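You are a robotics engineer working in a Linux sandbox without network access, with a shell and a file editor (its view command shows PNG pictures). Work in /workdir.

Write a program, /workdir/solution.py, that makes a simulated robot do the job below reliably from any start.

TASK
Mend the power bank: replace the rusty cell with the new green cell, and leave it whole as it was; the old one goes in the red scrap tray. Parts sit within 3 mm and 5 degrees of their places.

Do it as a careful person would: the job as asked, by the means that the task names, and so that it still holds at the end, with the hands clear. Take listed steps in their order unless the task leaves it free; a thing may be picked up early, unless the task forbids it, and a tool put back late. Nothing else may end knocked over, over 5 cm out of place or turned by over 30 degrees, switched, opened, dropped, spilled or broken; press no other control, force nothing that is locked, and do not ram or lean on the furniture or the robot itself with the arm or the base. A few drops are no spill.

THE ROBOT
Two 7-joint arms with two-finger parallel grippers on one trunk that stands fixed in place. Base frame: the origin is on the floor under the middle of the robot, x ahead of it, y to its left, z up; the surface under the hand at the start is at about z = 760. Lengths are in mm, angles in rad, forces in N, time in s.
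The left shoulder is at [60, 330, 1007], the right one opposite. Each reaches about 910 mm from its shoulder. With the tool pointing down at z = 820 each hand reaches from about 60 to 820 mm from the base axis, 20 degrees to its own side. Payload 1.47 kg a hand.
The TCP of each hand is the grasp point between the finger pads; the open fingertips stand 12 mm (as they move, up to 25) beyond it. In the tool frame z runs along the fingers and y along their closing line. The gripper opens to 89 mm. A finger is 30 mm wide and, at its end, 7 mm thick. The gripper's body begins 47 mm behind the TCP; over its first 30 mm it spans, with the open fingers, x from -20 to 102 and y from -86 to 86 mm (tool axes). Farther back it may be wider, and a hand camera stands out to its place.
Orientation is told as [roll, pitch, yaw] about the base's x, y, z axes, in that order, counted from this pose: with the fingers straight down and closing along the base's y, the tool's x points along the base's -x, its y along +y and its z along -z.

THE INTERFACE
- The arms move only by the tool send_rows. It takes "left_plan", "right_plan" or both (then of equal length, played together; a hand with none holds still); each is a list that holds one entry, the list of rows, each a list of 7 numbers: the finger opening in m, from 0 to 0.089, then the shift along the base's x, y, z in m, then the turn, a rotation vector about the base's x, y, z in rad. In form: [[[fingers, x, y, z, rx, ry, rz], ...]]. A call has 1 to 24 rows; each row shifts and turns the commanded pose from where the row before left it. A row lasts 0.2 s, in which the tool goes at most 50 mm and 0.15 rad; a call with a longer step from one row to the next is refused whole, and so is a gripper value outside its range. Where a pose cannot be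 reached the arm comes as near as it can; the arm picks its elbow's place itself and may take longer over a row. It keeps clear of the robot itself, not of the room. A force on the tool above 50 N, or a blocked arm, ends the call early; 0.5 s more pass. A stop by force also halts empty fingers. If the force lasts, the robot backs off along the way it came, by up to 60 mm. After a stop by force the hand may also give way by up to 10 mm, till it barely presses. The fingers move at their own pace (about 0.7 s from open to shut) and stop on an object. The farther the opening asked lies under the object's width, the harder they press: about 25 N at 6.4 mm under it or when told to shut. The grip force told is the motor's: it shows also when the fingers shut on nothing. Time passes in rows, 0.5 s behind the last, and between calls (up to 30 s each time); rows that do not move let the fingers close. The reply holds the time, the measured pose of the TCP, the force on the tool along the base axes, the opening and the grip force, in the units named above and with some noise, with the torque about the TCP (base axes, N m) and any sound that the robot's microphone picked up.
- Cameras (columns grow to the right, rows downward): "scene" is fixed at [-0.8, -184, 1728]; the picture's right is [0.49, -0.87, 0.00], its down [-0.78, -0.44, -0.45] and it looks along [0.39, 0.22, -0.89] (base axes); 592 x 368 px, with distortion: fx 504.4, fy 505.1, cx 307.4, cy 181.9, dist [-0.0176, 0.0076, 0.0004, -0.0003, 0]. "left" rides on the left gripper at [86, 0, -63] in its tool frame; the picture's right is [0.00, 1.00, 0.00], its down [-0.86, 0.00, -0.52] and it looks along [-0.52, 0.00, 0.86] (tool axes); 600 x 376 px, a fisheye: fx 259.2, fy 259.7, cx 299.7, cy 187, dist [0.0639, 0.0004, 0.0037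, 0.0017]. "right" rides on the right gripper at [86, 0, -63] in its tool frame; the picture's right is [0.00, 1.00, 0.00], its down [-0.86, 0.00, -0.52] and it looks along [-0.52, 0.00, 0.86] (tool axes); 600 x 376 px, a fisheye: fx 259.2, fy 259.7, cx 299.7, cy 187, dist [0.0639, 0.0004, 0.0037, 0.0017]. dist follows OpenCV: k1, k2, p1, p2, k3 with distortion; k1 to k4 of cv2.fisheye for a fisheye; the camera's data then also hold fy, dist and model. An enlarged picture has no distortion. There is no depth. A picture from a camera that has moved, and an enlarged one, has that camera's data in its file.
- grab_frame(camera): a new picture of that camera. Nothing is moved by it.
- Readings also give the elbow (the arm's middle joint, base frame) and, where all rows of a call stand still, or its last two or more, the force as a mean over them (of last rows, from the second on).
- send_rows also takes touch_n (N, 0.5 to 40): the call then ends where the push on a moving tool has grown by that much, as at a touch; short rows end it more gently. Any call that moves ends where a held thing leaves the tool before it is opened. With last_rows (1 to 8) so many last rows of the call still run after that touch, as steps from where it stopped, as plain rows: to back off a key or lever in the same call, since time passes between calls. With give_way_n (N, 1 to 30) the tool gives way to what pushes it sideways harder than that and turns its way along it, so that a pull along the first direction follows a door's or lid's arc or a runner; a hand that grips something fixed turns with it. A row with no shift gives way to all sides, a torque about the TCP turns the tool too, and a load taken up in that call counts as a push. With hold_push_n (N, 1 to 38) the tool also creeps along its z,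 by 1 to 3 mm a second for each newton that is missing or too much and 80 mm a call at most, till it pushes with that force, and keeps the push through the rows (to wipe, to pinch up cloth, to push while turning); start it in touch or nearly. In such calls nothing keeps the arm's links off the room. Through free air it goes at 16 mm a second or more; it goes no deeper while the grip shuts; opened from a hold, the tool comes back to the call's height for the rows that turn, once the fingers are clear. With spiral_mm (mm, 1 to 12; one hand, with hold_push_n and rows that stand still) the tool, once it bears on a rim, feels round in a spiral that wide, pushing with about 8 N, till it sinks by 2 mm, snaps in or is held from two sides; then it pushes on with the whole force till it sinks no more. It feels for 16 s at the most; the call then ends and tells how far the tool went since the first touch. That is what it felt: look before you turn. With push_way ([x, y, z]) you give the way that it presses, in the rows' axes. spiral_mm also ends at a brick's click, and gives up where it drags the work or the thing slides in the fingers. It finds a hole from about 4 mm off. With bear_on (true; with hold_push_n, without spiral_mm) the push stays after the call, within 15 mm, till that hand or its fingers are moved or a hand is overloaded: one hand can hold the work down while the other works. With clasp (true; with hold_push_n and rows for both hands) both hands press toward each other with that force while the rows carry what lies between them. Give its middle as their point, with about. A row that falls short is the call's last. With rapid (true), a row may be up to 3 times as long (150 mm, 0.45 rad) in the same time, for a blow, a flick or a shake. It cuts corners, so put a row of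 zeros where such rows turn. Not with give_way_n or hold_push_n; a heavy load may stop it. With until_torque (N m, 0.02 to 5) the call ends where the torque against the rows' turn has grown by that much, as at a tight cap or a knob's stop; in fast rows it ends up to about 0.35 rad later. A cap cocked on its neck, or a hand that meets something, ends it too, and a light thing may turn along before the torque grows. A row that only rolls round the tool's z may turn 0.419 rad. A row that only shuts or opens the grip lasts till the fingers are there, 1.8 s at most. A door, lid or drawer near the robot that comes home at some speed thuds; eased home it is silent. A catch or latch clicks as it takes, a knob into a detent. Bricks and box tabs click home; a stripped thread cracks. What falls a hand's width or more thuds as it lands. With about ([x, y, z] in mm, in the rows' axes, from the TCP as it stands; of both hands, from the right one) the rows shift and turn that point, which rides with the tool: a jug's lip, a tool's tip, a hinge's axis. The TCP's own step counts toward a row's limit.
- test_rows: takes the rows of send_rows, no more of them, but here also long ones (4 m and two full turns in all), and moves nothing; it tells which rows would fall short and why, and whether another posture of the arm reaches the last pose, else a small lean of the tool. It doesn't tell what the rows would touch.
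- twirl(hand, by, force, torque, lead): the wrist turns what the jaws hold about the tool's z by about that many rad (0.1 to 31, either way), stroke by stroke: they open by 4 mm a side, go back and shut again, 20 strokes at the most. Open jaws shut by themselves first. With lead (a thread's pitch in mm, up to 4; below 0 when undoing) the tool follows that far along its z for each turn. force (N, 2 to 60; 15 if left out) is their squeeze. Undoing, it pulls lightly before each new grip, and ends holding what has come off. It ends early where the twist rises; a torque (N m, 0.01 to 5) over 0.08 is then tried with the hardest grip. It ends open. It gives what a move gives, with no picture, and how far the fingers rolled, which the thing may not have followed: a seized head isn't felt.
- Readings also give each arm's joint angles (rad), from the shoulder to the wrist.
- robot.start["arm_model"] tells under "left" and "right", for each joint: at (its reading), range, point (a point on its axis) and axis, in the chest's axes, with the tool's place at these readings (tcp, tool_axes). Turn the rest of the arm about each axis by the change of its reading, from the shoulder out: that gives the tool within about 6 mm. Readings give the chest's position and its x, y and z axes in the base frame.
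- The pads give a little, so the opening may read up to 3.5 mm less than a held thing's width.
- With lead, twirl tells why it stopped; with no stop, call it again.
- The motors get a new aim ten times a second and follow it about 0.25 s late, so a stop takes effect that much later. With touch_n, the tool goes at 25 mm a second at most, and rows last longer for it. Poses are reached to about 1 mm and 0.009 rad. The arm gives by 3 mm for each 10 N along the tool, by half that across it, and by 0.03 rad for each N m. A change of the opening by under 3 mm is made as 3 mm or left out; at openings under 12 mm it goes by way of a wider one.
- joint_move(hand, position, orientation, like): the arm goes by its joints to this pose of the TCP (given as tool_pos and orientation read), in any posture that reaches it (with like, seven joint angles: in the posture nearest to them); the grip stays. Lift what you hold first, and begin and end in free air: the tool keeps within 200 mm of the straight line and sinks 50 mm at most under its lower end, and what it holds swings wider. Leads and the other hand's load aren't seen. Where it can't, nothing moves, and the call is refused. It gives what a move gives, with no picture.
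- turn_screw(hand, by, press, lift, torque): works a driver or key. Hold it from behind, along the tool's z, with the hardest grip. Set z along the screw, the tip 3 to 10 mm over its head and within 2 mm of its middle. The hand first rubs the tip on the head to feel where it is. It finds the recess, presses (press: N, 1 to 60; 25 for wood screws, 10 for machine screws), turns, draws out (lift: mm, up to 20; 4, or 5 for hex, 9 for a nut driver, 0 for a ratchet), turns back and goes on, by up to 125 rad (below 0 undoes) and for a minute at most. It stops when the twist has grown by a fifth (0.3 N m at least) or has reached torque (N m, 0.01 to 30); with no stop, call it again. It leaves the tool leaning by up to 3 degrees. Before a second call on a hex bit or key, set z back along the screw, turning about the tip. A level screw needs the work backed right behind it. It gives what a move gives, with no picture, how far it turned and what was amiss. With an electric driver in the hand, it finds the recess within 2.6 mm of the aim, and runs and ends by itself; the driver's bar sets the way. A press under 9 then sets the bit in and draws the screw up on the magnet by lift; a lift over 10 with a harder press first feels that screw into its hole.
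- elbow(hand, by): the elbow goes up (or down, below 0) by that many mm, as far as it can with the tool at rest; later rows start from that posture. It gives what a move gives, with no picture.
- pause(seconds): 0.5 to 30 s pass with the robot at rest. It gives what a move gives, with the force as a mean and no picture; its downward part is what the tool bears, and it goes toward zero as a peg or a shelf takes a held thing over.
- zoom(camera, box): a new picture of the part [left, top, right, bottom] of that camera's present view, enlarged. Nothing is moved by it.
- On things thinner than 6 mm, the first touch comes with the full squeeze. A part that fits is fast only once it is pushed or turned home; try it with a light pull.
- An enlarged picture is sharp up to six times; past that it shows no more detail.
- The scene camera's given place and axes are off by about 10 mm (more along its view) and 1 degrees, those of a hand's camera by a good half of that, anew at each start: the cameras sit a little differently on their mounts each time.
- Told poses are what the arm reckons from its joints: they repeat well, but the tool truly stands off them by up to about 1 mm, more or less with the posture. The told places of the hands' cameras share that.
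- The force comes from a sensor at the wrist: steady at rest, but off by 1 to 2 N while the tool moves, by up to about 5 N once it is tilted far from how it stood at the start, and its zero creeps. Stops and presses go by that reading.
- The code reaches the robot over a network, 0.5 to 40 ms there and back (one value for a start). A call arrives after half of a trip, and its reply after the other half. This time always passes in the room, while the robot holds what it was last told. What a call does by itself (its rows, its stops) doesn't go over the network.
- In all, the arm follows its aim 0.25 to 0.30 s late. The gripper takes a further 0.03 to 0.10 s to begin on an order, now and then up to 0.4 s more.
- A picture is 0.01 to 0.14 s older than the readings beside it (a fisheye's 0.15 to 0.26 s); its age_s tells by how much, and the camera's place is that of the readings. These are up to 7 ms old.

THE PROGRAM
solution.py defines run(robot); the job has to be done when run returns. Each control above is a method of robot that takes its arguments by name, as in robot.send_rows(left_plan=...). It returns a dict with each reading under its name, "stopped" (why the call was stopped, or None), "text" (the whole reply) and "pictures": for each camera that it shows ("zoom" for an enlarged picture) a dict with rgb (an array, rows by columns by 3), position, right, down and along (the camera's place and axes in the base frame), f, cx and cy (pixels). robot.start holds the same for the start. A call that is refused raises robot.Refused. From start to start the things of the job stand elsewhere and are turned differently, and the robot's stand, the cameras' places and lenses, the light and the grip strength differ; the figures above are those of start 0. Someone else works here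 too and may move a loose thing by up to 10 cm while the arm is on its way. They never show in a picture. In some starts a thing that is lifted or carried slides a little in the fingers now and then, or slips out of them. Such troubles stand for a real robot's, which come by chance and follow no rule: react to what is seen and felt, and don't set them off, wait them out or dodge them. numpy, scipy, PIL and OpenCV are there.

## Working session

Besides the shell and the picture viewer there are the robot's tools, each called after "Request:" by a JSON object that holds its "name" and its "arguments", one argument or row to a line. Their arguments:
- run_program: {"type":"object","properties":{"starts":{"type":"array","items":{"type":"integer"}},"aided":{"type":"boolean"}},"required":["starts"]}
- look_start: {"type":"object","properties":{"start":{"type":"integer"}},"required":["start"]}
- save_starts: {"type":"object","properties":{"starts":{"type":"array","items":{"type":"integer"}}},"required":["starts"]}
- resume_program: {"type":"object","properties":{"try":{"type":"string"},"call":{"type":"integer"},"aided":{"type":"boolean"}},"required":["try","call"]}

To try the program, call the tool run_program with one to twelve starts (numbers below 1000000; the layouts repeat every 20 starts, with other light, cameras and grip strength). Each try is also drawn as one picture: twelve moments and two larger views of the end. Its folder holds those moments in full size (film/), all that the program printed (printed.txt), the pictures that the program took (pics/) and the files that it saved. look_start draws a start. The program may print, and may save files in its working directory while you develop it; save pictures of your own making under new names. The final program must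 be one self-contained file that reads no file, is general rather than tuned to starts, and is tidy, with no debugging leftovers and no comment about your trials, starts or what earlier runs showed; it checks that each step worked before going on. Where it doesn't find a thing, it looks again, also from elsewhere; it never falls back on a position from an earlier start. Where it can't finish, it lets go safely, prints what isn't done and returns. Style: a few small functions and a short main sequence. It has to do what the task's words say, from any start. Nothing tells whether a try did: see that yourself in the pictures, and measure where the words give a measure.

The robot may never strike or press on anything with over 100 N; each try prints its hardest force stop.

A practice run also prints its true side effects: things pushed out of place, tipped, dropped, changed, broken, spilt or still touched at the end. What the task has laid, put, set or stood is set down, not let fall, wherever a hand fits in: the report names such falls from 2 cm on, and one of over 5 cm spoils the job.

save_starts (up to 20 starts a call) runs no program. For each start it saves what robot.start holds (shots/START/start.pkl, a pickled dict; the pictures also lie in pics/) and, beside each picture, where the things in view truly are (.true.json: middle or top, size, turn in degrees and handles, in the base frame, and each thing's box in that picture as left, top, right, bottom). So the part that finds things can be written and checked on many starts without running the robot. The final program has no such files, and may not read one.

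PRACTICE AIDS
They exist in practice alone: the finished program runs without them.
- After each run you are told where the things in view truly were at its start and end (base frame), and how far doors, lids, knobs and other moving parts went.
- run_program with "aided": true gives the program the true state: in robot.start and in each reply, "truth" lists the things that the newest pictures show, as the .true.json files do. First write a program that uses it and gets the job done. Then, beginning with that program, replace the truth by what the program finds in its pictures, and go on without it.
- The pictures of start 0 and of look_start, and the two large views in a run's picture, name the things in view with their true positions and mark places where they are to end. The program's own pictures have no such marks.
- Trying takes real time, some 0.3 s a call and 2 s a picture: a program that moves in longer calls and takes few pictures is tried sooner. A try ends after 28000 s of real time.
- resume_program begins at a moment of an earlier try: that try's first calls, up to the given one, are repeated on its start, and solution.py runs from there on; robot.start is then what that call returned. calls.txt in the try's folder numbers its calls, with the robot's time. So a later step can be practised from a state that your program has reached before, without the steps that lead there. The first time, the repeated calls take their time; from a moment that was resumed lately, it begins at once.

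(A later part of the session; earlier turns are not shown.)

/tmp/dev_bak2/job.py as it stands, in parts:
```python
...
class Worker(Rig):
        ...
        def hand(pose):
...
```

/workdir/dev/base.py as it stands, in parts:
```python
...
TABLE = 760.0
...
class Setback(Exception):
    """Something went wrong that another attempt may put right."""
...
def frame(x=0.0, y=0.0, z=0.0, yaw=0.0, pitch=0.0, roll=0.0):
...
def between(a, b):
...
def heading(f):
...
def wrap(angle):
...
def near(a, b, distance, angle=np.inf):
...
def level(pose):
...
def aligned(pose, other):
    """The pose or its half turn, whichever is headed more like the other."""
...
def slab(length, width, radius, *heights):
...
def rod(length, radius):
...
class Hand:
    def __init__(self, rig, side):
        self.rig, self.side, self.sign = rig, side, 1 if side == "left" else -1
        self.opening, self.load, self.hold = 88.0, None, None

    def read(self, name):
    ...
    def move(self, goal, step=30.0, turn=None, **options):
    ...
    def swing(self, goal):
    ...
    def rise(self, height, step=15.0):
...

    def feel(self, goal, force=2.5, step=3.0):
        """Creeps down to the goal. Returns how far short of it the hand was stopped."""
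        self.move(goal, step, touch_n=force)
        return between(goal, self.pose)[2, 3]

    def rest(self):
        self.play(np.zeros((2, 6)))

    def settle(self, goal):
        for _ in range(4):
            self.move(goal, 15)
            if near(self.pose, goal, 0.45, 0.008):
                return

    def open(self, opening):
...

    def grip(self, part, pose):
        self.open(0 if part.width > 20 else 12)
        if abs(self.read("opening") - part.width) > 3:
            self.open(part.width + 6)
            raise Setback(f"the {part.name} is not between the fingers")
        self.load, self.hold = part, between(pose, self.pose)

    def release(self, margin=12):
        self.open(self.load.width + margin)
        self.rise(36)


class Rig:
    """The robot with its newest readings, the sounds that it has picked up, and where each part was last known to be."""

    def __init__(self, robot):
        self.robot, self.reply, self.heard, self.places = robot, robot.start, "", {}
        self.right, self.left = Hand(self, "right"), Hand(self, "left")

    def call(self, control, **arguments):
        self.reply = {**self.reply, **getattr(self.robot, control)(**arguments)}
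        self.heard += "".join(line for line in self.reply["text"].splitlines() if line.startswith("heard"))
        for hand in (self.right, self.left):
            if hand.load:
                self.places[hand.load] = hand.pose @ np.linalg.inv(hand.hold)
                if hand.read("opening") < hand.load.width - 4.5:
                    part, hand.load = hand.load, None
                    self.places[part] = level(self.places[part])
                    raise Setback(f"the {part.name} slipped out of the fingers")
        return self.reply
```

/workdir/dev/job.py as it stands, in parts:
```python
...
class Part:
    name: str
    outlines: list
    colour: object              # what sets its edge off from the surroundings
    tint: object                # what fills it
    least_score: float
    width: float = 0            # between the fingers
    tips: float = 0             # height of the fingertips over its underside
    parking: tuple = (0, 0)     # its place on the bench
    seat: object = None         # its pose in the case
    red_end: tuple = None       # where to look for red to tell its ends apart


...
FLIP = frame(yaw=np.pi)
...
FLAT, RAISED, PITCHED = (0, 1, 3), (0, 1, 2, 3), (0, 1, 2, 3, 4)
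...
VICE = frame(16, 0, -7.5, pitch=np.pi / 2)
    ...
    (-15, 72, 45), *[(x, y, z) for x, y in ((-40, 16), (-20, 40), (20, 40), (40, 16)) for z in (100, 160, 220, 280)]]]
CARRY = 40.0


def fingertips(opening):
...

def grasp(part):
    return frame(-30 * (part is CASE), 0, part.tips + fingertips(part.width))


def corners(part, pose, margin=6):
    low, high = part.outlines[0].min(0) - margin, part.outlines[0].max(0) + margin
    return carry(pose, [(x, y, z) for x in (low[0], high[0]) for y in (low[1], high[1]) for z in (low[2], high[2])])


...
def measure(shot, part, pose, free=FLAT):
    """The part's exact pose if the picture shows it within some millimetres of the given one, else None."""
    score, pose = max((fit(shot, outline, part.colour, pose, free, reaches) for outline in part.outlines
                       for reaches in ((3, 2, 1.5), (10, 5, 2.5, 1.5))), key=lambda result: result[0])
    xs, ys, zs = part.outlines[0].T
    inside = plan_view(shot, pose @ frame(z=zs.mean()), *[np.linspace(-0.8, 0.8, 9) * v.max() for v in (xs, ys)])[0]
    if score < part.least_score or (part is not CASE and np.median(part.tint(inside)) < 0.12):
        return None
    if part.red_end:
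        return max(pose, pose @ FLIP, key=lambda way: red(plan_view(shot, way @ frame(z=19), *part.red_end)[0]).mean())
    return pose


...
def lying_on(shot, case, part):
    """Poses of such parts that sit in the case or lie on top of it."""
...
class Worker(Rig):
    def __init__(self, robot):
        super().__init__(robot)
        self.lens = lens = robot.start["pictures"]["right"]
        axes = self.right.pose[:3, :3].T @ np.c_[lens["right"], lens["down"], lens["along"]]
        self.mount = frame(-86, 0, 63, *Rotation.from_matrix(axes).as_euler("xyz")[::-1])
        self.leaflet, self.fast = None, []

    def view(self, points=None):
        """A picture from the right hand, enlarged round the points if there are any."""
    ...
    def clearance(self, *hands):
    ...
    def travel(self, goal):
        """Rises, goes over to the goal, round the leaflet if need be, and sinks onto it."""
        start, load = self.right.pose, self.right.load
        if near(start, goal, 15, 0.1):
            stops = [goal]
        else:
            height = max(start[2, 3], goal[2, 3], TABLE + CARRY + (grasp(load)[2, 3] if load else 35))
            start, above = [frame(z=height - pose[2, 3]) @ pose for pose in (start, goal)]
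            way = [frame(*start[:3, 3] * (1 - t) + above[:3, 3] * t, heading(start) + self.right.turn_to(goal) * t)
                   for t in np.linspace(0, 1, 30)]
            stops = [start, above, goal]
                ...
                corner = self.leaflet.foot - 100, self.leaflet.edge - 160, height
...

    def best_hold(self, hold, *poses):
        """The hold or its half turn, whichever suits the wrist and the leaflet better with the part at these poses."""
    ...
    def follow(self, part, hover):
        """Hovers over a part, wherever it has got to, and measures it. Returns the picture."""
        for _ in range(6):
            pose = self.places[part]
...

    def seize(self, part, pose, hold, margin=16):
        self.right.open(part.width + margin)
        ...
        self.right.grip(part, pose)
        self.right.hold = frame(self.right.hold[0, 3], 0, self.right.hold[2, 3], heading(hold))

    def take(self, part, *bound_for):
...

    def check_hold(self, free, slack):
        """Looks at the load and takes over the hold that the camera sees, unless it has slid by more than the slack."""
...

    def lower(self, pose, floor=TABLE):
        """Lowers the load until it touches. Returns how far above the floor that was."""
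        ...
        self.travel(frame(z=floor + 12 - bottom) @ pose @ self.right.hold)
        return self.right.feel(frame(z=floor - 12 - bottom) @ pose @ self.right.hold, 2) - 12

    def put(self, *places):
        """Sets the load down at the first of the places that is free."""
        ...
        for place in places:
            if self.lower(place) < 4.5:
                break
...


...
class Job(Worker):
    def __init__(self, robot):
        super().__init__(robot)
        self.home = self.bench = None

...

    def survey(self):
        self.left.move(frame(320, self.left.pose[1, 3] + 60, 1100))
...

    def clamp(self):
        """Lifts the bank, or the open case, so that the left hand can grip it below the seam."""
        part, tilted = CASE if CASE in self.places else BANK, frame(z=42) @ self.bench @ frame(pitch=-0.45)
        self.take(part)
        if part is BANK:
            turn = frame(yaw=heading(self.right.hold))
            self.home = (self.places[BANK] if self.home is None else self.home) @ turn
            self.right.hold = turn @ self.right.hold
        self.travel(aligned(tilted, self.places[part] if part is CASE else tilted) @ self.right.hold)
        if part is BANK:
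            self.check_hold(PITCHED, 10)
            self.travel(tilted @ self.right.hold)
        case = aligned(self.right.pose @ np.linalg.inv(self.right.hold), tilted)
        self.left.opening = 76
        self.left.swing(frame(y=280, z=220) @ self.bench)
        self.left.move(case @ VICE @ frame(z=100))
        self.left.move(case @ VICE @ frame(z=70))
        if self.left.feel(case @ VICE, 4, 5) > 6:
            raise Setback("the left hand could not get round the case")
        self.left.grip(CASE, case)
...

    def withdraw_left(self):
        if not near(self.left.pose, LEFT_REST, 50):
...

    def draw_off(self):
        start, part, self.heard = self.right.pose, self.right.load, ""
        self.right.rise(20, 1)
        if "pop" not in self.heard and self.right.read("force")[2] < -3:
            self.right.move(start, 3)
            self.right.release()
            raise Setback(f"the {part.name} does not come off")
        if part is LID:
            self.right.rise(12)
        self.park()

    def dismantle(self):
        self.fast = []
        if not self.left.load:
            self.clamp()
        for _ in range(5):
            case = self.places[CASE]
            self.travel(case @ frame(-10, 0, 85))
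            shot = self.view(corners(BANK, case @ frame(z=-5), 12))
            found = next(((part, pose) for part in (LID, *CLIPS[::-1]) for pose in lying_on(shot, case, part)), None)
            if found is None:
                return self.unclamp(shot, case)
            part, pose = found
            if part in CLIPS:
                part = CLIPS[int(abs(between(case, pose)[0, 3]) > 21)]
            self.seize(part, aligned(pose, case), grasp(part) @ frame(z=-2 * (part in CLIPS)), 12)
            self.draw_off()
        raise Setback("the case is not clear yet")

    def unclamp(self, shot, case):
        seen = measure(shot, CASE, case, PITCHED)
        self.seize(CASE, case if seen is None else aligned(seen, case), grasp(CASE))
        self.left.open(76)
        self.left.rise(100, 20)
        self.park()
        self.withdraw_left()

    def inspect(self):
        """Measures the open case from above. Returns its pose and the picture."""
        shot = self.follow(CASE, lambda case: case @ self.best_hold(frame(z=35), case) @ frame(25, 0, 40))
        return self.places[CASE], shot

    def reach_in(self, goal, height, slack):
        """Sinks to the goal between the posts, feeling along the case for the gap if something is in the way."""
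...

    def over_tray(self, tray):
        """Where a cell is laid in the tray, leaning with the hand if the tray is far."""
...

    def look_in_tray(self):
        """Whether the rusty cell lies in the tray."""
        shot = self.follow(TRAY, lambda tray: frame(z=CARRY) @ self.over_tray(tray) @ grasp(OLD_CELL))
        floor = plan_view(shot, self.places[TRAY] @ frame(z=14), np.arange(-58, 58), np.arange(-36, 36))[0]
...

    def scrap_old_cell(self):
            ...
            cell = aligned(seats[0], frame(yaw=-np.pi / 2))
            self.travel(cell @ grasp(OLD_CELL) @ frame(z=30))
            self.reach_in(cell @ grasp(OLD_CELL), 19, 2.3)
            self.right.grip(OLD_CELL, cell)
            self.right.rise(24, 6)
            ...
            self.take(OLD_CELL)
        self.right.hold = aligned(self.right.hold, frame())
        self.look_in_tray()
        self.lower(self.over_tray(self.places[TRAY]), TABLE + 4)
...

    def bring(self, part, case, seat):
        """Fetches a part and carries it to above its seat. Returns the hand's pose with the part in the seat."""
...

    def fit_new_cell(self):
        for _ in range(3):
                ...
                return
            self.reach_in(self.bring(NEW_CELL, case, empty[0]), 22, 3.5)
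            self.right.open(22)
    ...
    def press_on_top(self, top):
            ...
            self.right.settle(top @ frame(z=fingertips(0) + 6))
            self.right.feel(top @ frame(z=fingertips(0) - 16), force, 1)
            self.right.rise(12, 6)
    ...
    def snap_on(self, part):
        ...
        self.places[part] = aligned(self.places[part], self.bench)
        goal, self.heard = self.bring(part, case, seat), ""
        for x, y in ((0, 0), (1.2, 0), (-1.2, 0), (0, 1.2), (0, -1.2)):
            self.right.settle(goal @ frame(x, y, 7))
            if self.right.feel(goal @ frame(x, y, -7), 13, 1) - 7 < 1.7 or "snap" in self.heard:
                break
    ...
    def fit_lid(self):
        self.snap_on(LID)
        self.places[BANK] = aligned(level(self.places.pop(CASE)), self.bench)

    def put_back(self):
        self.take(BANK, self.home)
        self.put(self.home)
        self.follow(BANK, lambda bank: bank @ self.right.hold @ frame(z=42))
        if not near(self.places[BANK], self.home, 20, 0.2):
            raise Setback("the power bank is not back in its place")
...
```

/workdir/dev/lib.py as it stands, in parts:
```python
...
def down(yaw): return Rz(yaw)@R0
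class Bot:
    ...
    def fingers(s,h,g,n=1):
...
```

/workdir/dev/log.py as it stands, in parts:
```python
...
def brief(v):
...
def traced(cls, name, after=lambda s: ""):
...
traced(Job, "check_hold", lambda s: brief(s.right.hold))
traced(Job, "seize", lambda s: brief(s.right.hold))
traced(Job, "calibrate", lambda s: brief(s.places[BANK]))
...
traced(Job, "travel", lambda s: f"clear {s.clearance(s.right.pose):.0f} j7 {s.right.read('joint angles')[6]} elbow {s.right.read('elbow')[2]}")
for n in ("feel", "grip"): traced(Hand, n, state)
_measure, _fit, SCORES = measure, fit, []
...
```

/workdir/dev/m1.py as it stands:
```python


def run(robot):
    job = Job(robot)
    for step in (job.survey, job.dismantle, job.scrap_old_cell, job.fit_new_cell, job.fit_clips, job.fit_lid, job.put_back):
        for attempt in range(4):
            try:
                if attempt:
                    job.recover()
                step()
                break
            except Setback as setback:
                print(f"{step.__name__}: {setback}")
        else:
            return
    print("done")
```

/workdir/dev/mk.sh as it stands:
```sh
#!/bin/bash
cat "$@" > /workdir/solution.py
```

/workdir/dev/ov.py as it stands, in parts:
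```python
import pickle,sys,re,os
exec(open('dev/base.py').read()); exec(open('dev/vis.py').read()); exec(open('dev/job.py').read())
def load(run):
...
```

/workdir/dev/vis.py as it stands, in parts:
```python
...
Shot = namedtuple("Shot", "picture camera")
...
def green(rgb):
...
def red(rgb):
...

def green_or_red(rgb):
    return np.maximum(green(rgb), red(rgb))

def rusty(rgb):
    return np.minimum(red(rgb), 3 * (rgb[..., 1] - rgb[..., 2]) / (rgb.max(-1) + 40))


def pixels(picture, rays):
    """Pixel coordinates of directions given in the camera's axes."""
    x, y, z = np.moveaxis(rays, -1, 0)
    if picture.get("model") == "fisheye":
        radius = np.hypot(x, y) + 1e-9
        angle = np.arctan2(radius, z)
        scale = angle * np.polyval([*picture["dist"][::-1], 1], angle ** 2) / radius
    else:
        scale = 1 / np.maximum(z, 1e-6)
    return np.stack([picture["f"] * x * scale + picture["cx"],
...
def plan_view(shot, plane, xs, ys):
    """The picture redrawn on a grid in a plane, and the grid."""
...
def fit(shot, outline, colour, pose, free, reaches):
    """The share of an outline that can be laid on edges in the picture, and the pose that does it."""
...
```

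View /workdir/pics/m.png

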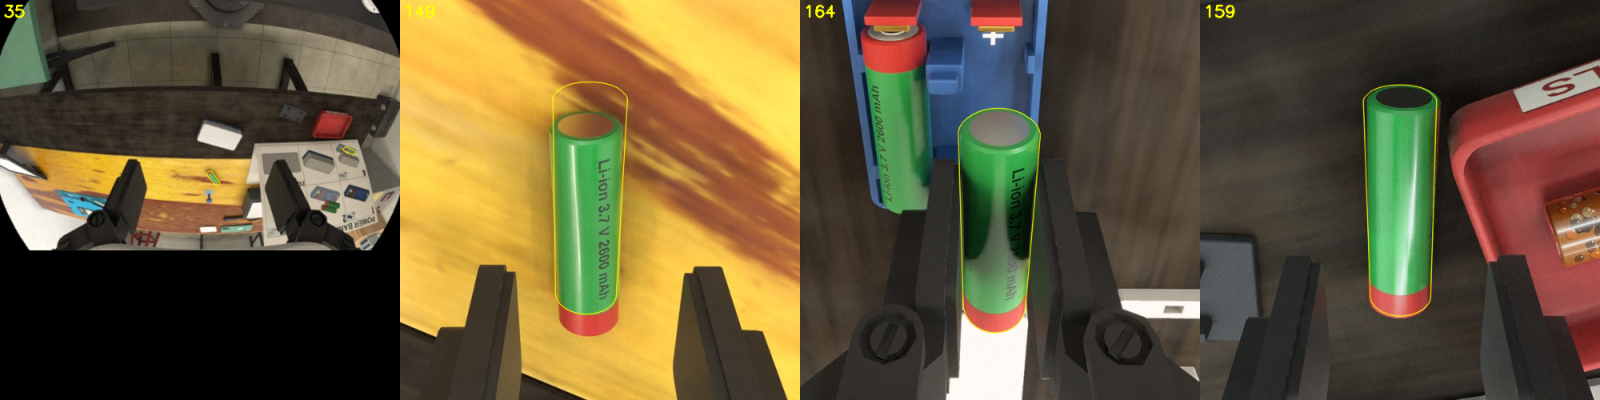

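```bash
cd /workdir && python3 - <<'E'
def sub(path, *pairs):
    s=open(path).read()
    for a,b in pairs:
        assert s.count(a)==1,(s.count(a),a)
        s=s.replace(a,b)
    open(path,'w').write(s)
def between_marks(path,a,b,new):
    s=open(path).read(); i=s.index(a); j=s.index(b,i) if b else len(s)
    open(path,'w').write(s[:i]+new+s[j:])
between_marks('dev/vis.py','def green_or_red','def pixels','''def rusty(rgb):
    return np.minimum(red(rgb), 3 * (rgb[..., 1] - rgb[..., 2]) / (rgb.max(-1) + 40))


def crimson(rgb):
    return red(rgb) - np.maximum(rusty(rgb), 0)


def green_or_crimson(rgb):
    return np.maximum(green(rgb), crimson(rgb)).clip(0)


''')
between_marks('dev/base.py','    def feel(','    def rest','''    def feel(self, goal, force=2.5):
        """Creeps down to the goal, trying twice where it is stopped. Returns how far short of the goal it got."""
        for attempt in range(5):
            before = self.pose
            if not self.move(goal, 4, touch_n=force) or (attempt and near(before, self.pose, 1)):
                break
        return between(goal, self.pose)[2, 3]

    def press(self, goal, force):
        self.move(goal, 1, touch_n=force)
        return between(goal, self.pose)[2, 3]

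''')
between_marks('dev/base.py','    def grip(','class Rig','''    def grip(self, part, pose):
        self.width = part.width_in(between(pose, self.pose))
        self.open(0 if self.width > 25 else 12)
        if abs(self.read("opening") - self.width) > 3:
            self.open(self.width + 5)
            raise Setback(f"the {part.name} is not between the fingers")
        self.load, self.hold = part, between(pose, self.pose)

    def release(self, margin=12):
        self.open(self.width + margin)
        self.rise(36)


''')
sub('dev/base.py',("self.opening, self.load, self.hold = 88.0, None, None","self.opening, self.load, self.hold, self.width = 88.0, None, None, 0"),
 ("< hand.load.width - 4.5","< hand.width - 4.5"))
J='dev/job.py'
between_marks(J,'    width: float = 0 ','FLIP =','''    tips: float = 0             # height of the fingertips over its underside in a grip
    seat: object = None         # its pose in the case
    red_end: tuple = None       # where to look for red to tell its ends apart

    def width_in(self, hold):
        """Its width between the fingers."""
        return np.ptp(self.outlines[0][:, np.argmax(np.abs(hold[:2, 1]))])

    def grasp(self, along=0, yaw=0):
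        opening = self.width_in(frame(yaw=yaw))
        return frame(along, 0, self.tips + fingertips(opening), yaw)


BANK = Part("power bank", [slab(111.2, 57.2, 5.6, 31)], pale, pale, 0.7, 13.4)
CASE = Part("case", [slab(112, 58, 6, 0, 10)], blue, blue, 0.4, 2, red_end=([13, 21], [-14.5, 14.5]))
LID = Part("lid", [slab(111.2, 57.2, 5.6, 21)], pale, pale, 0.7, 3.4, frame(z=10))
CLIPS = [Part(name, [slab(12, 49, 2, 6), slab(12, 49, 2, 0, 6)], pale, pale, 0.7, 0.8, frame(post, 0, 21.5))
         for name, post in (("middle clip", 6), ("end clip", -36))]
NEW_CELL = Part("new cell", [rod(64.5, 9.1)], green_or_crimson, green, 0.45, 4, red_end=([25, 27, 29], [-2, 2]))
OLD_CELL = Part("rusty cell", [rod(64.5, 9.1)], red, red, 0.4, 4)
TRAY = Part("scrap tray", [slab(130, 85, 9, 2, 24)], red, red, 0.4)

''')
between_marks(J,'def grasp(part)','def corners','')
sub(J,("CARRY = 40.0\n","PARKING = (-160, 0), (-120, -95), (-200, -95), (-20, -95), (-290, 0), (-290, -95), (-120, -175), (-200, -175)\nCARRY = 40.0\nRIM = 10.0\n"),
 ("return max(pose, pose @ FLIP, key=lambda way: red(plan_view(shot, way @ frame(z=19), *part.red_end)[0]).mean())",
  "ends = [crimson(plan_view(shot, way @ frame(z=19), *part.red_end)[0]).mean() for way in (pose, pose @ FLIP)]\n        return pose if ends[0] > ends[1] else pose @ FLIP"),
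 ("(grasp(load)[2, 3] if load else 35)","(load.grasp()[2, 3] if load else 35)"),
 ("self.leaflet, self.fast = None, []","self.leaflet, self.fast, self.origins = None, [], {}"))
between_marks(J,'    def seize(','    def check_hold','''    def seize(self, part, pose, hold):
        """Grips a part. Returns False if something is in the way of the fingers."""
        width = part.width_in(hold)
        self.right.open(width + min(width / 2.5, 13))
        self.right.move(pose @ hold @ frame(z=32))
        self.right.settle(pose @ hold @ frame(z=28))
        if self.right.feel(pose @ hold, 3) > 3.5:
            self.right.move(pose @ hold @ frame(z=42))
            return False
        self.right.grip(part, pose)
        self.right.hold = frame(hold[0, 3] if hold[0, 1] ** 2 > 0.5 else self.right.hold[0, 3], 0, self.right.hold[2, 3],
                                heading(hold))
        self.origins.setdefault(part, pose)
        return True

    def take(self, part, *bound_for):
        """Grips a loose part by its middle. One that is hemmed in is taken some other way, to be set down in the open."""
        holds = [part.grasp(), part.grasp(18), part.grasp(-18)]
        if part in (NEW_CELL, OLD_CELL):
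            holds.insert(1, part.grasp(yaw=np.pi / 2))
        self.right.opening = 70
        for hold in holds:
            self.follow(part, lambda pose: pose @ self.best_hold(hold, pose, *bound_for) @ frame(z=42))
            if self.seize(part, self.places[part], self.best_hold(hold, self.places[part], *bound_for)):
                break
        if not self.right.load or hold is not holds[0]:
            raise Setback(f"the {part.name} was hemmed in")

''')
sub(J,("        return self.right.feel(frame(z=floor - 12 - bottom) @ pose @ self.right.hold, 2) - 12","        return self.right.feel(frame(z=floor - 12 - bottom) @ pose @ self.right.hold) - 12"),
 ("if self.lower(place) < 4.5:","if self.lower(place) < 5.5:"))
between_marks(J,'        self.home = self.bench = None','    def survey','''        self.bench = self.stance = None

    def park(self):
        part = self.right.load
        others = [place for other, place in self.places.items() if other is not part]
        spots = [self.bench] if part in (BANK, CASE) else []
        spots += [spot for spot in (self.bench @ frame(x, y) for x, y in PARKING)
                  if not any(near(spot, place, 75) for place in others)]
        self.put(*[aligned(spot, self.places[part]) for spot in spots[:2]])

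''')
between_marks(J,'    def clamp(self)','    def withdraw_left','''    def clamp(self):
        """Holds the load up so that the left hand can grip the case below the seam."""
        tilted = frame(z=42) @ self.bench @ frame(pitch=-0.45)
        turn = frame(yaw=heading(self.right.hold))
        self.travel(tilted @ turn @ self.right.hold)
        if self.right.load is BANK:
            self.stance = self.bench @ turn
            self.check_hold(PITCHED, 10)
            self.travel(tilted @ turn @ self.right.hold)
        case = self.right.pose @ np.linalg.inv(self.right.hold) @ turn
        self.left.opening = 76
        self.left.swing(frame(y=280, z=220) @ self.bench)
        self.left.move(case @ VICE @ frame(z=100))
        self.left.move(case @ VICE @ frame(z=70))
        if self.left.feel(case @ VICE, 4) > 6:
            raise Setback("the left hand could not get round the case")
        self.left.grip(CASE, case)

''')
between_marks(J,'    def draw_off(self)','    def inspect','''    def draw_off(self):
        """Pulls the lid or a clip off the clamped case and sets it down."""
        start, self.heard = self.right.pose, ""
        self.right.rise(20, 1)
        if "pop" not in self.heard and self.right.read("force")[2] < -3:
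            self.right.move(start, 3)
            self.right.release()
            raise Setback("a snap fit does not come off")
        if self.right.load is BANK:
            self.right.load, self.right.hold = LID, between(between(self.stance, self.bench) @ LID.seat, self.right.hold)
        if self.right.load is LID:
            self.places.pop(BANK, None)
            self.right.rise(12)
        self.park()

    def take_case(self, case):
        """Grips the open case by the end that the left hand leaves free."""
        if not self.seize(CASE, aligned(case, self.bench), CASE.grasp(-30)):
            raise Setback("something is in the way round the case")

    def look_at_case(self):
        if not self.left.load:
            return self.inspect()
        self.travel(self.places[CASE] @ frame(-10, 0, 85))
        return self.places[CASE], self.view(corners(BANK, self.places[CASE] @ frame(z=-5), 12))

    def dismantle(self):
        self.fast = []
        if BANK in self.places and not self.left.load:
            self.take(BANK)
            self.clamp()
            self.draw_off()
        for _ in range(6):
            case, shot = self.look_at_case()
            found = [(part, pose) for part in (LID, *CLIPS[::-1]) for pose in lying_on(shot, case, part)]
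            if not found:
                return self.left.load and self.unclamp(shot)
            if not self.left.load:
                self.take_case(case)
                self.clamp()
                self.right.release()
                continue
            part, pose = found[0]
            if part in CLIPS:
                part = CLIPS[int(abs(between(case, pose)[0, 3]) > 21)]
            if self.seize(part, aligned(pose, case), part.grasp() @ frame(z=-2 * (part in CLIPS))):
                self.draw_off()
        raise Setback("the case is not clear yet")

    def unclamp(self, shot):
        seen = measure(shot, CASE, self.places[CASE], PITCHED)
        self.take_case(self.places[CASE] if seen is None else seen)
        self.left.open(76)
        self.left.rise(100, 20)
        self.park()
        self.withdraw_left()

''')
sub(J,("        return self.places[CASE], shot\n","        return level(self.places[CASE]), shot\n"),
 ("self.over_tray(tray) @ grasp(OLD_CELL))","self.over_tray(tray) @ OLD_CELL.grasp())"),
 ('''            self.travel(cell @ grasp(OLD_CELL) @ frame(z=30))
            self.reach_in(cell @ grasp(OLD_CELL), 19, 2.3)
''','''            self.reach_in(cell @ frame(z=fingertips(18)))
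'''),
 ("        self.right.hold = aligned(self.right.hold, frame())\n","        self.right.hold = frame(yaw=heading(self.right.hold)) @ self.right.hold\n"),
 ("self.reach_in(self.bring(NEW_CELL, case, empty[0]), 22, 3.5)","self.reach_in(self.bring(NEW_CELL, empty[0]))"),
 ("self.right.feel(top @ frame(z=fingertips(0) - 16), force, 1)","self.right.press(top @ frame(z=fingertips(0) - 16), force)"),
 ("self.right.feel(goal @ frame(x, y, -7), 13, 1) - 7 < 1.7","self.right.press(goal @ frame(x, y, -7), 13) - 7 < 2.4"),
 ("self.bring(part, case, seat)","self.bring(part, seat)"),
 ("aligned(level(self.places.pop(CASE)), self.bench)","aligned(level(self.places.pop(CASE)), self.stance)"),
 ('''        self.take(BANK, self.home)
        self.put(self.home)
''','''        home = self.origins[BANK]
        self.take(BANK, home)
        self.put(home)
'''),("near(self.places[BANK], self.home, 20, 0.2)","near(self.places[BANK], home, 20, 0.2)"))
between_marks(J,'    def reach_in(','    def over_tray','''    def reach_in(self, hand):
        """Sinks between the posts until the fingers touch the rim, feeling along the case for the gap."""
        goal = frame(*hand[:2, 3], TABLE + RIM + fingertips(18) - 1.5) @ frame(*-hand[:3, 3]) @ hand
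        self.travel(goal @ frame(z=32))
        for shift in (0, 1, -1, 2, -2):
            self.right.settle(goal @ frame(shift, 0, 23))
            if self.right.feel(goal @ frame(shift)) < 4:
                return
            self.right.move(goal @ frame(shift, 0, 23))
        raise Setback("the fingers do not go in between the posts")

''')
between_marks(J,'    def bring(','    def fit_new_cell','''    def bring(self, part, seat):
        """Fetches a part and carries it to above its seat. Returns the hand's pose with the part in the seat."""
        case = self.places[CASE]
        self.take(part, seat)
        lift = frame(z=TABLE + CARRY - seat[2, 3])
        self.travel(frame(80) @ lift @ seat @ self.right.hold)
        seen = measure(self.view(corners(CASE, case)), CASE, case)
        if seen is None or not near(aligned(seen, case), case, 3.5, 0.06):
            raise Setback("the case has been moved")
        self.check_hold((0,) if part in CLIPS else (0, 2, 4), 4 if part is LID else 2.5)
        self.travel(lift @ seat @ self.right.hold)
        return seat @ self.right.hold

''')
sub('dev/log.py',('for n in ("feel", "grip")','for n in ("feel", "press", "grip")'),('traced(Job, "seize", lambda s: brief(s.right.hold))','traced(Job, "seize", lambda s: brief(s.right.hold) + f" clear {s.clearance(s.right.pose):.0f}")'))
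sub('dev/m1.py',("range(4)","range(6)"))
E
cat > dev/edit.py <<'E'
def sub(path, *pairs):
    s=open(path).read()
    for a,b in pairs:
        assert s.count(a)==1,(s.count(a),a)
        s=s.replace(a,b)
    open(path,'w').write(s)
def span(path,a,b,new):
    s=open(path).read(); i=s.index(a); j=s.index(b,i) if b else len(s)
    open(path,'w').write(s[:i]+new+s[j:])
J,B,V='dev/job.py','dev/base.py','dev/vis.py'
E
grep -n "grasp(" dev/job.py | grep -v "\.grasp(" ; grep -n "\.width\b" dev/job.py
cat > dev/tcell.py <<'E'
import sys,glob; sys.argv=['x']
exec(open('dev/ov.py').read().split("if __name__")[0])
for run in sorted(glob.glob('runs/02[01]_*')):
    S=load(run); L=open(run+'/log.txt').read(); out=[]
    for n,(p,cam,h) in S.items():
        m=re.search(rf'#{n} measure \[new cell \(([-\d.]+) ([-\d.]+) 760.0 y([-\d.]+)',L)
        if not m: continue
        g=list(map(float,m.groups())); 
        T=[list(map(float,t)) for t in re.findall(r'green \[(-?\d+) (-?\d+) 769\] (-?\d+)',L)]
        t=min(T,key=lambda t:np.hypot(t[0]-g[0],t[1]-g[1]))
        if np.hypot(t[0]-g[0],t[1]-g[1])>15: continue
        sc,_=fit(Shot(p,cam),NEW_CELL.outlines[0],NEW_CELL.colour,frame(g[0],g[1],760,np.radians(g[2])),FLAT,(10,5,2.5,1.5))
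        r=measure(Shot(p,cam),NEW_CELL,frame(g[0],g[1],760,np.radians(g[2])))
        out.append(f"{n}:{sc:.2f} "+('None' if r is None else f"{r[0,3]-t[0]:.1f},{r[1,3]-t[1]:.1f},{np.degrees(wrap(heading(r)-np.radians(t[2]))):.0f}"))
    print(run[5:],' | '.join(out[:5]))
E
python3 dev/tcell.py
```

```text
20:    def grasp(self, along=0, yaw=0):
020_start0 161:0.76 -0.8,0.1,-0
020_start2 35:0.76 -5.3,10.5,-178
021_start14 35:0.96 -3.8,1.3,4 | 147:0.47 1.1,0.2,2 | 176:0.86 -0.1,0.5,0 | 202:0.86 -0.7,-0.8,-0 | 221:0.87 -0.0,0.9,1
021_start15 179:0.57 -1.5,-1.4,0 | 207:0.88 0.3,-0.4,-0 | 223:0.87 2.7,-4.2,-0 | 248:0.88 0.2,-1.5,-0
021_start18 35:0.68 3.9,1.5,6 | 158:0.67 0.4,0.1,1 | 197:0.66 -6.3,1.9,1 | 233:0.79 0.3,1.4,-0 | 268:0.78 0.5,1.3,-0
021_start19 35:0.95 -0.1,0.7,5 | 159:0.78 -0.3,0.1,1 | 172:0.81 -0.2,0.0,1 | 184:0.82 -0.0,0.3,1 | 199:0.83 -0.2,0.1,0
021_start2 35:0.72 -1.8,2.9,1 | 156:0.86 0.3,0.6,1 | 185:0.86 -1.7,-0.7,-0 | 210:0.87 -1.5,1.3,0 | 238:0.86 0.8,0.4,0
021_start4 35:0.37 6.2,4.3,178 | 149:0.57 -0.2,-1.1,-2 | 179:0.86 0.6,-0.7,1
```

```bash
cd /workdir && python3 - <<'E'
exec(open('dev/edit.py').read())
sub(J,("green_or_crimson, green, 0.45,","green_or_crimson, green, 0.33,"),
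("""        self.right.hold = frame(hold[0, 3] if hold[0, 1] ** 2 > 0.5 else self.right.hold[0, 3], 0, self.right.hold[2, 3],
                                heading(hold))
""","""        self.right.hold = frame(self.right.hold[0, 3], 0, self.right.hold[2, 3], heading(hold))
"""),
("goal = frame(*hand[:2, 3], TABLE + RIM + fingertips(18) - 1.5) @ frame(*-hand[:3, 3]) @ hand","goal = frame(z=TABLE + RIM + fingertips(18) - 1.5 - hand[2, 3]) @ hand"),
("self.reach_in(cell @ frame(z=fingertips(18)))","self.reach_in(cell)"))
E
cat > dev/rep.py <<'E'
import sys,glob,re
pat=sys.argv[2] if len(sys.argv)>2 else r"RAISED|left the tool|Error"
for run in sorted(glob.glob(f'runs/{sys.argv[1]}_*'),key=lambda r:int(r.split('start')[1])):
    print('==',run[5:]); last=None
    for l in open(run+'/log.txt'):
        if re.search(pat,l):
            n=l.split()[0]
            if 'RAISED' in l and n==last: continue
            if 'RAISED' in l: last=n
            print(l.strip().replace('; the commanded pose is now the measured one','').replace(' p-0.0','').replace(' p0.0','')[:170])
E
dev/mk.sh dev/base.py dev/vis.py dev/job.py dev/m1.py dev/log.py; python3 -c "import solution"; rm -f log.txt
```

```text
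(no output)
```

Request:
{"name": "run_program", "arguments": {
  "starts": [2,4,15,19],
  "aided": true
}}

```text
start 2: the program ran to its end; ended at 374 s after 310 calls; force stops 0; side effects: bank cell a is still touched; picture: runs/022_start2/film.png
truly, at the start (base frame, mm): power bank case middle [462.0, -157.0, 773.0], turned -93.0 degrees; green cell middle [572.0, -263.0, 769.0], turned -76.0 degrees; power bank lid middle [462.0, -157.0, 780.0], turned -93.0 degrees; red scrap tray top [414.0, 172.0, 764.0], turned -78.0 degrees; cell rest middle [457.0, -8.0, 766.0], turned -98.0 degrees; red scrap tray middle [414.0, 172.0, 772.0], turned -78.0 degrees; leaflet middle [604.0, 190.0, 893.0], turned -90.0 degrees; suction cup middle [750.0, -160.0, 781.0], turned 90.0 degrees
truly, at the end (base frame, mm): power bank case middle [440.0, -381.0, 773.0], turned 89.0 degrees; green cell middle [534.0, -397.0, 809.0], turned 89.0 degrees; green cell middle [425.0, -397.0, 772.0], turned 89.0 degrees; cell clip middle [535.0, -501.0, 763.0], turned 90.0 degrees; cell clip middle [535.0, -582.0, 763.0], turned 90.0 degrees; power bank lid middle [441.0, -541.0, 770.0], turned 90.0 degrees; rusty cell middle [417.0, 158.0, 773.0], turned 102.0 degrees; red scrap tray top [414.0, 172.0, 764.0], turned -78.0 degrees; suction cup middle [750.0, -160.0, 781.0], turned 90.0 degrees; cell rest middle [457.0, -8.0, 766.0], turned -98.0 degrees; inner frame middle [935.0, -558.0, 766.0], turned -1.0 degrees; back cover middle [939.0, -555.0, 761.0], turned 1.0 degrees; screwdriver swivel cap middle [916.0, -625.0, 770.0], turned to -0.0 degrees (shut 0.0, open 360.0)
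truly, parts that move: screwdriver swivel cap turns from 0 (shut) to 360 (open) degrees: -0 at the start, -0 to -0 on the way, -0 at the end
fit_new_cell: the new cell has slid in the fingers
fit_new_cell: the new cell has slid in the fingers
fit_new_cell: the new cell has slid in the fingers
fit_new_cell: the new cell has slid in the fingers
fit_new_cell: the new cell has slid in the fingers
fit_new_cell: the new cell has slid in the fingers

start 4: the program ran to its end; ended at 367 s after 308 calls; force stops 0; side effects: bank cell a is still touched; picture: runs/022_start4/film.png
truly, at the start (base frame, mm): power bank case middle [513.0, -93.0, 773.0], turned -108.0 degrees; green cell middle [694.0, -102.0, 769.0], turned -147.0 degrees; power bank lid middle [513.0, -93.0, 780.0], turned -108.0 degrees; red scrap tray top [477.0, 269.0, 764.0], turned -93.0 degrees; cell rest middle [448.0, 118.0, 766.0], turned -105.0 degrees; red scrap tray middle [477.0, 269.0, 772.0], turned -93.0 degrees; leaflet middle [644.0, 233.0, 893.0], turned -89.0 degrees; suction cup middle [800.0, -110.0, 781.0], turned 90.0 degrees
truly, at the end (base frame, mm): power bank case middle [481.0, -219.0, 773.0], turned 90.0 degrees; green cell middle [575.0, -234.0, 808.0], turned 89.0 degrees; green cell middle [466.0, -235.0, 772.0], turned 90.0 degrees; cell clip middle [577.0, -339.0, 763.0], turned 90.0 degrees; cell clip middle [577.0, -419.0, 763.0], turned 90.0 degrees; power bank lid middle [483.0, -378.0, 770.0], turned 90.0 degrees; rusty cell middle [482.0, 250.0, 773.0], turned 85.0 degrees; red scrap tray top [478.0, 270.0, 764.0], turned -93.0 degrees; suction cup middle [800.0, -110.0, 781.0], turned 90.0 degrees; cell rest middle [448.0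, 118.0, 766.0], turned -105.0 degrees; red scrap tray middle [478.0, 270.0, 772.0], turned -93.0 degrees
truly, parts that move: screwdriver swivel cap turns from 0 (shut) to 360 (open) degrees: -0 at the start, -0 to -0 on the way, -0 at the end
fit_new_cell: the new cell has slid in the fingers
fit_new_cell: the new cell has slid in the fingers
fit_new_cell: the new cell has slid in the fingers
fit_new_cell: the new cell has slid in the fingers
fit_new_cell: the new cell has slid in the fingers
fit_new_cell: the new cell has slid in the fingers

start 15: the program ran to its end; ended at 429 s after 353 calls; force stops 0; side effects: none; picture: runs/022_start15/film.png
truly, at the start (base frame, mm): power bank case middle [346.0, -157.0, 773.0], turned -65.0 degrees; green cell middle [499.0, -138.0, 769.0], turned 25.0 degrees; power bank lid middle [346.0, -157.0, 780.0], turned -65.0 degrees; red scrap tray top [326.0, 145.0, 764.0], turned -83.0 degrees; leaflet middle [504.0, 140.0, 893.0], turned -90.0 degrees; cell rest middle [361.0, -6.0, 766.0], turned -103.0 degrees; red scrap tray middle [326.0, 145.0, 772.0], turned -83.0 degrees; suction cup middle [650.0, -210.0, 781.0], turned 90.0 degrees; warming plate middle [685.0, 50.0, 794.0], turned 90.0 degrees
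truly, at the end (base frame, mm): power bank case middle [347.0, -158.0, 773.0], turned -65.0 degrees; green cell middle [328.0, -151.0, 772.0], turned -65.0 degrees; power bank lid middle [347.0, -158.0, 780.0], turned -65.0 degrees; rusty cell middle [329.0, 132.0, 773.0], turned 98.0 degrees; red scrap tray top [326.0, 146.0, 764.0], turned -83.0 degrees; cell rest middle [361.0, -6.0, 766.0], turned -103.0 degrees; red scrap tray middle [326.0, 146.0, 772.0], turned -83.0 degrees; suction cup middle [650.0, -210.0, 781.0], turned 90.0 degrees; leaflet middle [504.0, 140.0, 893.0], turned -90.0 degrees; warming plate middle [685.0, 50.0, 794.0], turned 90.0 degrees
truly, parts that move: screwdriver swivel cap turns from 0 (shut) to 360 (open) degrees: -0 at the start, -0 to -0 on the way, -0 at the end
fit_new_cell: the new cell has slid in the fingers
fit_new_cell: the new cell slipped out of the fingers
done

start 19: the program ran to its end; ended at 464 s after 354 calls; force stops 0; side effects: bank cell a is still touched; picture: runs/022_start19/film.png
truly, at the start (base frame, mm): power bank case middle [581.0, -99.0, 773.0], turned -75.0 degrees; green cell middle [452.0, 140.0, 769.0], turned -14.0 degrees; power bank lid middle [581.0, -99.0, 780.0], turned -75.0 degrees; red scrap tray top [463.0, 226.0, 764.0], turned -82.0 degrees; cell rest middle [465.0, 48.0, 766.0], turned -106.0 degrees; red scrap tray middle [463.0, 226.0, 772.0], turned -82.0 degrees; leaflet middle [638.0, 290.0, 893.0], turned -91.0 degrees
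truly, at the end (base frame, mm): power bank case middle [474.0, -159.0, 773.0], turned 90.0 degrees; green cell middle [568.0, -174.0, 809.0], turned 91.0 degrees; green cell middle [459.0, -174.0, 772.0], turned 90.0 degrees; cell clip middle [569.0, -363.0, 763.0], turned 88.0 degrees; cell clip middle [569.0, -277.0, 763.0], turned 88.0 degrees; power bank lid middle [474.0, -318.0, 770.0], turned 90.0 degrees; red scrap tray top [463.0, 226.0, 764.0], turned -82.0 degrees; cell rest middle [465.0, 48.0, 766.0], turned -106.0 degrees; suction cup middle [800.0, -60.0, 781.0], turned 90.0 degrees; red scrap tray middle [463.0, 226.0, 772.0], turned -82.0 degrees
truly, parts that move: screwdriver swivel cap turns from 0 (shut) to 360 (open) degrees: -0 at the start, -0 to -0 on the way, -0 at the end
dismantle: a snap fit does not come off
dismantle: a snap fit does not come off
fit_new_cell: the new cell was hemmed in
fit_new_cell: the new cell has slid in the fingers
fit_new_cell: the new cell has slid in the fingers
fit_new_cell: the new cell has slid in the fingers
fit_new_cell: the new cell has slid in the fingers
fit_new_cell: the new cell has slid in the fingers
```

```bash
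cd /workdir && python3 dev/rep.py 022 "measure \[new cell \([-0-9. ]+ (79|80)|inhand new" | awk '/==/{c=0} c++<5'; python3 dev/rep.py 022 "press|heard|left the|feel.*(79[34]\.[0-9]) y" | sed -n '/start15/,$p' | head -50; N2=$(grep "check_hold.*RAISED" runs/022_start2/log.txt | head -2| cut -d' ' -f1 | tr -d '#'); python3 dev/ov.py runs/022_start2 $N2
```

```text
== 022_start2
#174 inhand new cell [ -0.4   0.2 -19.6] yaw 0 tilt 37 hold (-0.2 0.0 28.7 y-0.0)
#176 inhand new cell [ -0.4   0.2 -19.5] yaw 0 tilt 37 hold (-0.2 0.0 28.7 y-0.0)
#176 measure [new cell (535.3 -397.3 799.8 y89.7 p-0.4)] 3 -> (535.2 -401.5 800.7 y89.7 p9.0) 0.55 0.62
#202 inhand new cell [ -0.8   0.5 -19.6] yaw 0 tilt 50 hold (0.6 0.0 29.2 y-0.0)
== 022_start4
#172 inhand new cell [  7.7  -0.5 -20.3] yaw 0 tilt 1 hold (0.7 0.0 29.0 y180.0)
#174 inhand new cell [  7.7  -0.5 -20.3] yaw 0 tilt 1 hold (0.7 0.0 29.0 y180.0)
#174 measure [new cell (576.6 -234.0 799.3 y89.3 p0.1)] 3 -> (576.5 -242.9 794.5 y-90.7 p4.4) 0.73 0.65
#198 inhand new cell [  1.2   0.8 -20.4] yaw 0 tilt 1 hold (0.9 0.0 29.7 y-0.0)
== 022_start15
#179 inhand new cell [ -2.6  -0.2 -20.3] yaw 0 tilt 69 hold (-0.1 0.0 29.1 y180.0)
#181 inhand new cell [ -2.6  -0.2 -20.3] yaw 0 tilt 69 hold (-0.1 0.0 29.1 y180.0)
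#181 measure [new cell (435.3 -326.4 800.2 y90.6 p-0.1)] 3 -> (435.3 -323.5 801.9 y90.6 p-1.4) 0.68 0.66
#225 inhand new cell [  0.6   0.  -19.4] yaw 0 tilt 110 hold (0.4 0.0 28.7 y180.0)
== 022_start19
#244 inhand new cell [ -0.4  -0.3 -20.1] yaw 0 tilt 135 hold (0.1 0.0 29.1 y-0.0)
#246 inhand new cell [ -0.4  -0.3 -20. ] yaw 0 tilt 135 hold (0.1 0.0 29.1 y-0.0)
#246 measure [new cell (567.7 -174.8 800.9 y90.0 p0.4)] 3 -> (567.7 -177.0 804.1 y90.0 p2.2) 0.74 0.70
#272 inhand new cell [ -0.4  -0.8 -19.8] yaw 0 tilt 136 hold (-0.1 0.0 29.3 y-0.0)
== 022_start15
#46 feel [(346.7 -157.6 794.9 y-64.9) 3] -> 0.4 r(345.9 -157.6 795.3 y-64.8 p0.2) F[ 0.4  0.1 -0.1] op69.8/0.1
#59 reply 94.8 ['heard: pop'] [339.2, -336.3, 851.0]
#80 reply 124.7 ['heard: pop'] [338.5, -372.5, 840.9]
#96 reply 149.8 ['heard: pop'] [339.7, -335.2, 860.6]
#137 feel [(354.6 -326.6 793.7 y-90.1)] -> 3.1 r(355.3 -326.6 796.8 y-89.8 p0.2) F[ 0.1  0.4 -0.4] op21.6/0.1
#204 reply 277.2 ['stopped in row 3 (right hand): the held thing left the tool'] [435.6, -331.4, 829.6]
#235 feel [(354.7 -325.6 793.7 y-90.4 p2.2)] -> 1.8 r(355.1 -325.8 795.5 y-90.4 p2.1) F[ 0.6 -0.1  1.7] op18.0/16.6
#266 reply 335.4 ['heard: snap'] [338.0, -304.3, 805.3]
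#266 press [(338.1 -304.4 798.1 y-91.4) 13] -> 7.2 r(338.0 -304.3 805.3 y-91.3 p0.1) F[0.4 0.2 1.2] op49.0/27.7
#295 reply 364.8 ['heard: snap'] [337.8, -344.8, 805.3]
#295 press [(336.8 -345.4 797.9 y-91.3) 13] -> 7.4 r(337.8 -344.8 805.3 y-91.4 p-0.1) F[0.1 0.8 1.4] op49.0/27.6
#325 press [(337.9 -308.6 787.9 y-91.1 p0.1) 13] -> 8.6 r(339.1 -308.2 796.5 y-90.9 p0.1) F[-0.7  0.5  2. ] op58.0/27.8
#330 reply 403.5 ['heard: snap'] [339.2, -308.5, 815.0]
#330 press [(337.9 -308.1 799.5 y-91.1) 20] -> 15.5 r(339.2 -308.5 815.0 y-90.9 p-0.1) F[-0.9  0.3  2.7] op0.0/21.4
#332 press_on_top [(337.9 -308.1 791.0 y-91.1)] -> None heard: snap
#342 feel [(340.3 -308.2 794.9 y-90.8) 3] -> 0.4 r(340.6 -307.9 795.3 y-90.8 p0.2) F[-0.1  0.2  0.2] op69.8/0.0
== 022_start19
#46 feel [(580.7 -98.4 794.9 y-74.4) 3] -> 0.3 r(580.6 -98.0 795.2 y-74.5 p-0.2) F[-0.4  0.2  0.1] op70.1/0.1
#58 reply 86.5 ['heard: pop'] [474.2, -182.3, 854.0]
#107 reply 178.6 ['heard: pop'] [473.4, -173.7, 861.3]
#126 reply 211.2 ['heard: pop'] [471.4, -206.9, 852.1]
#167 feel [(488.1 -173.5 793.7 y-90.1)] -> 2.1 r(488.3 -173.2 795.8 y-90.1 p-0.2) F[-0.3  0.4  0.1] op22.3/0.1
```

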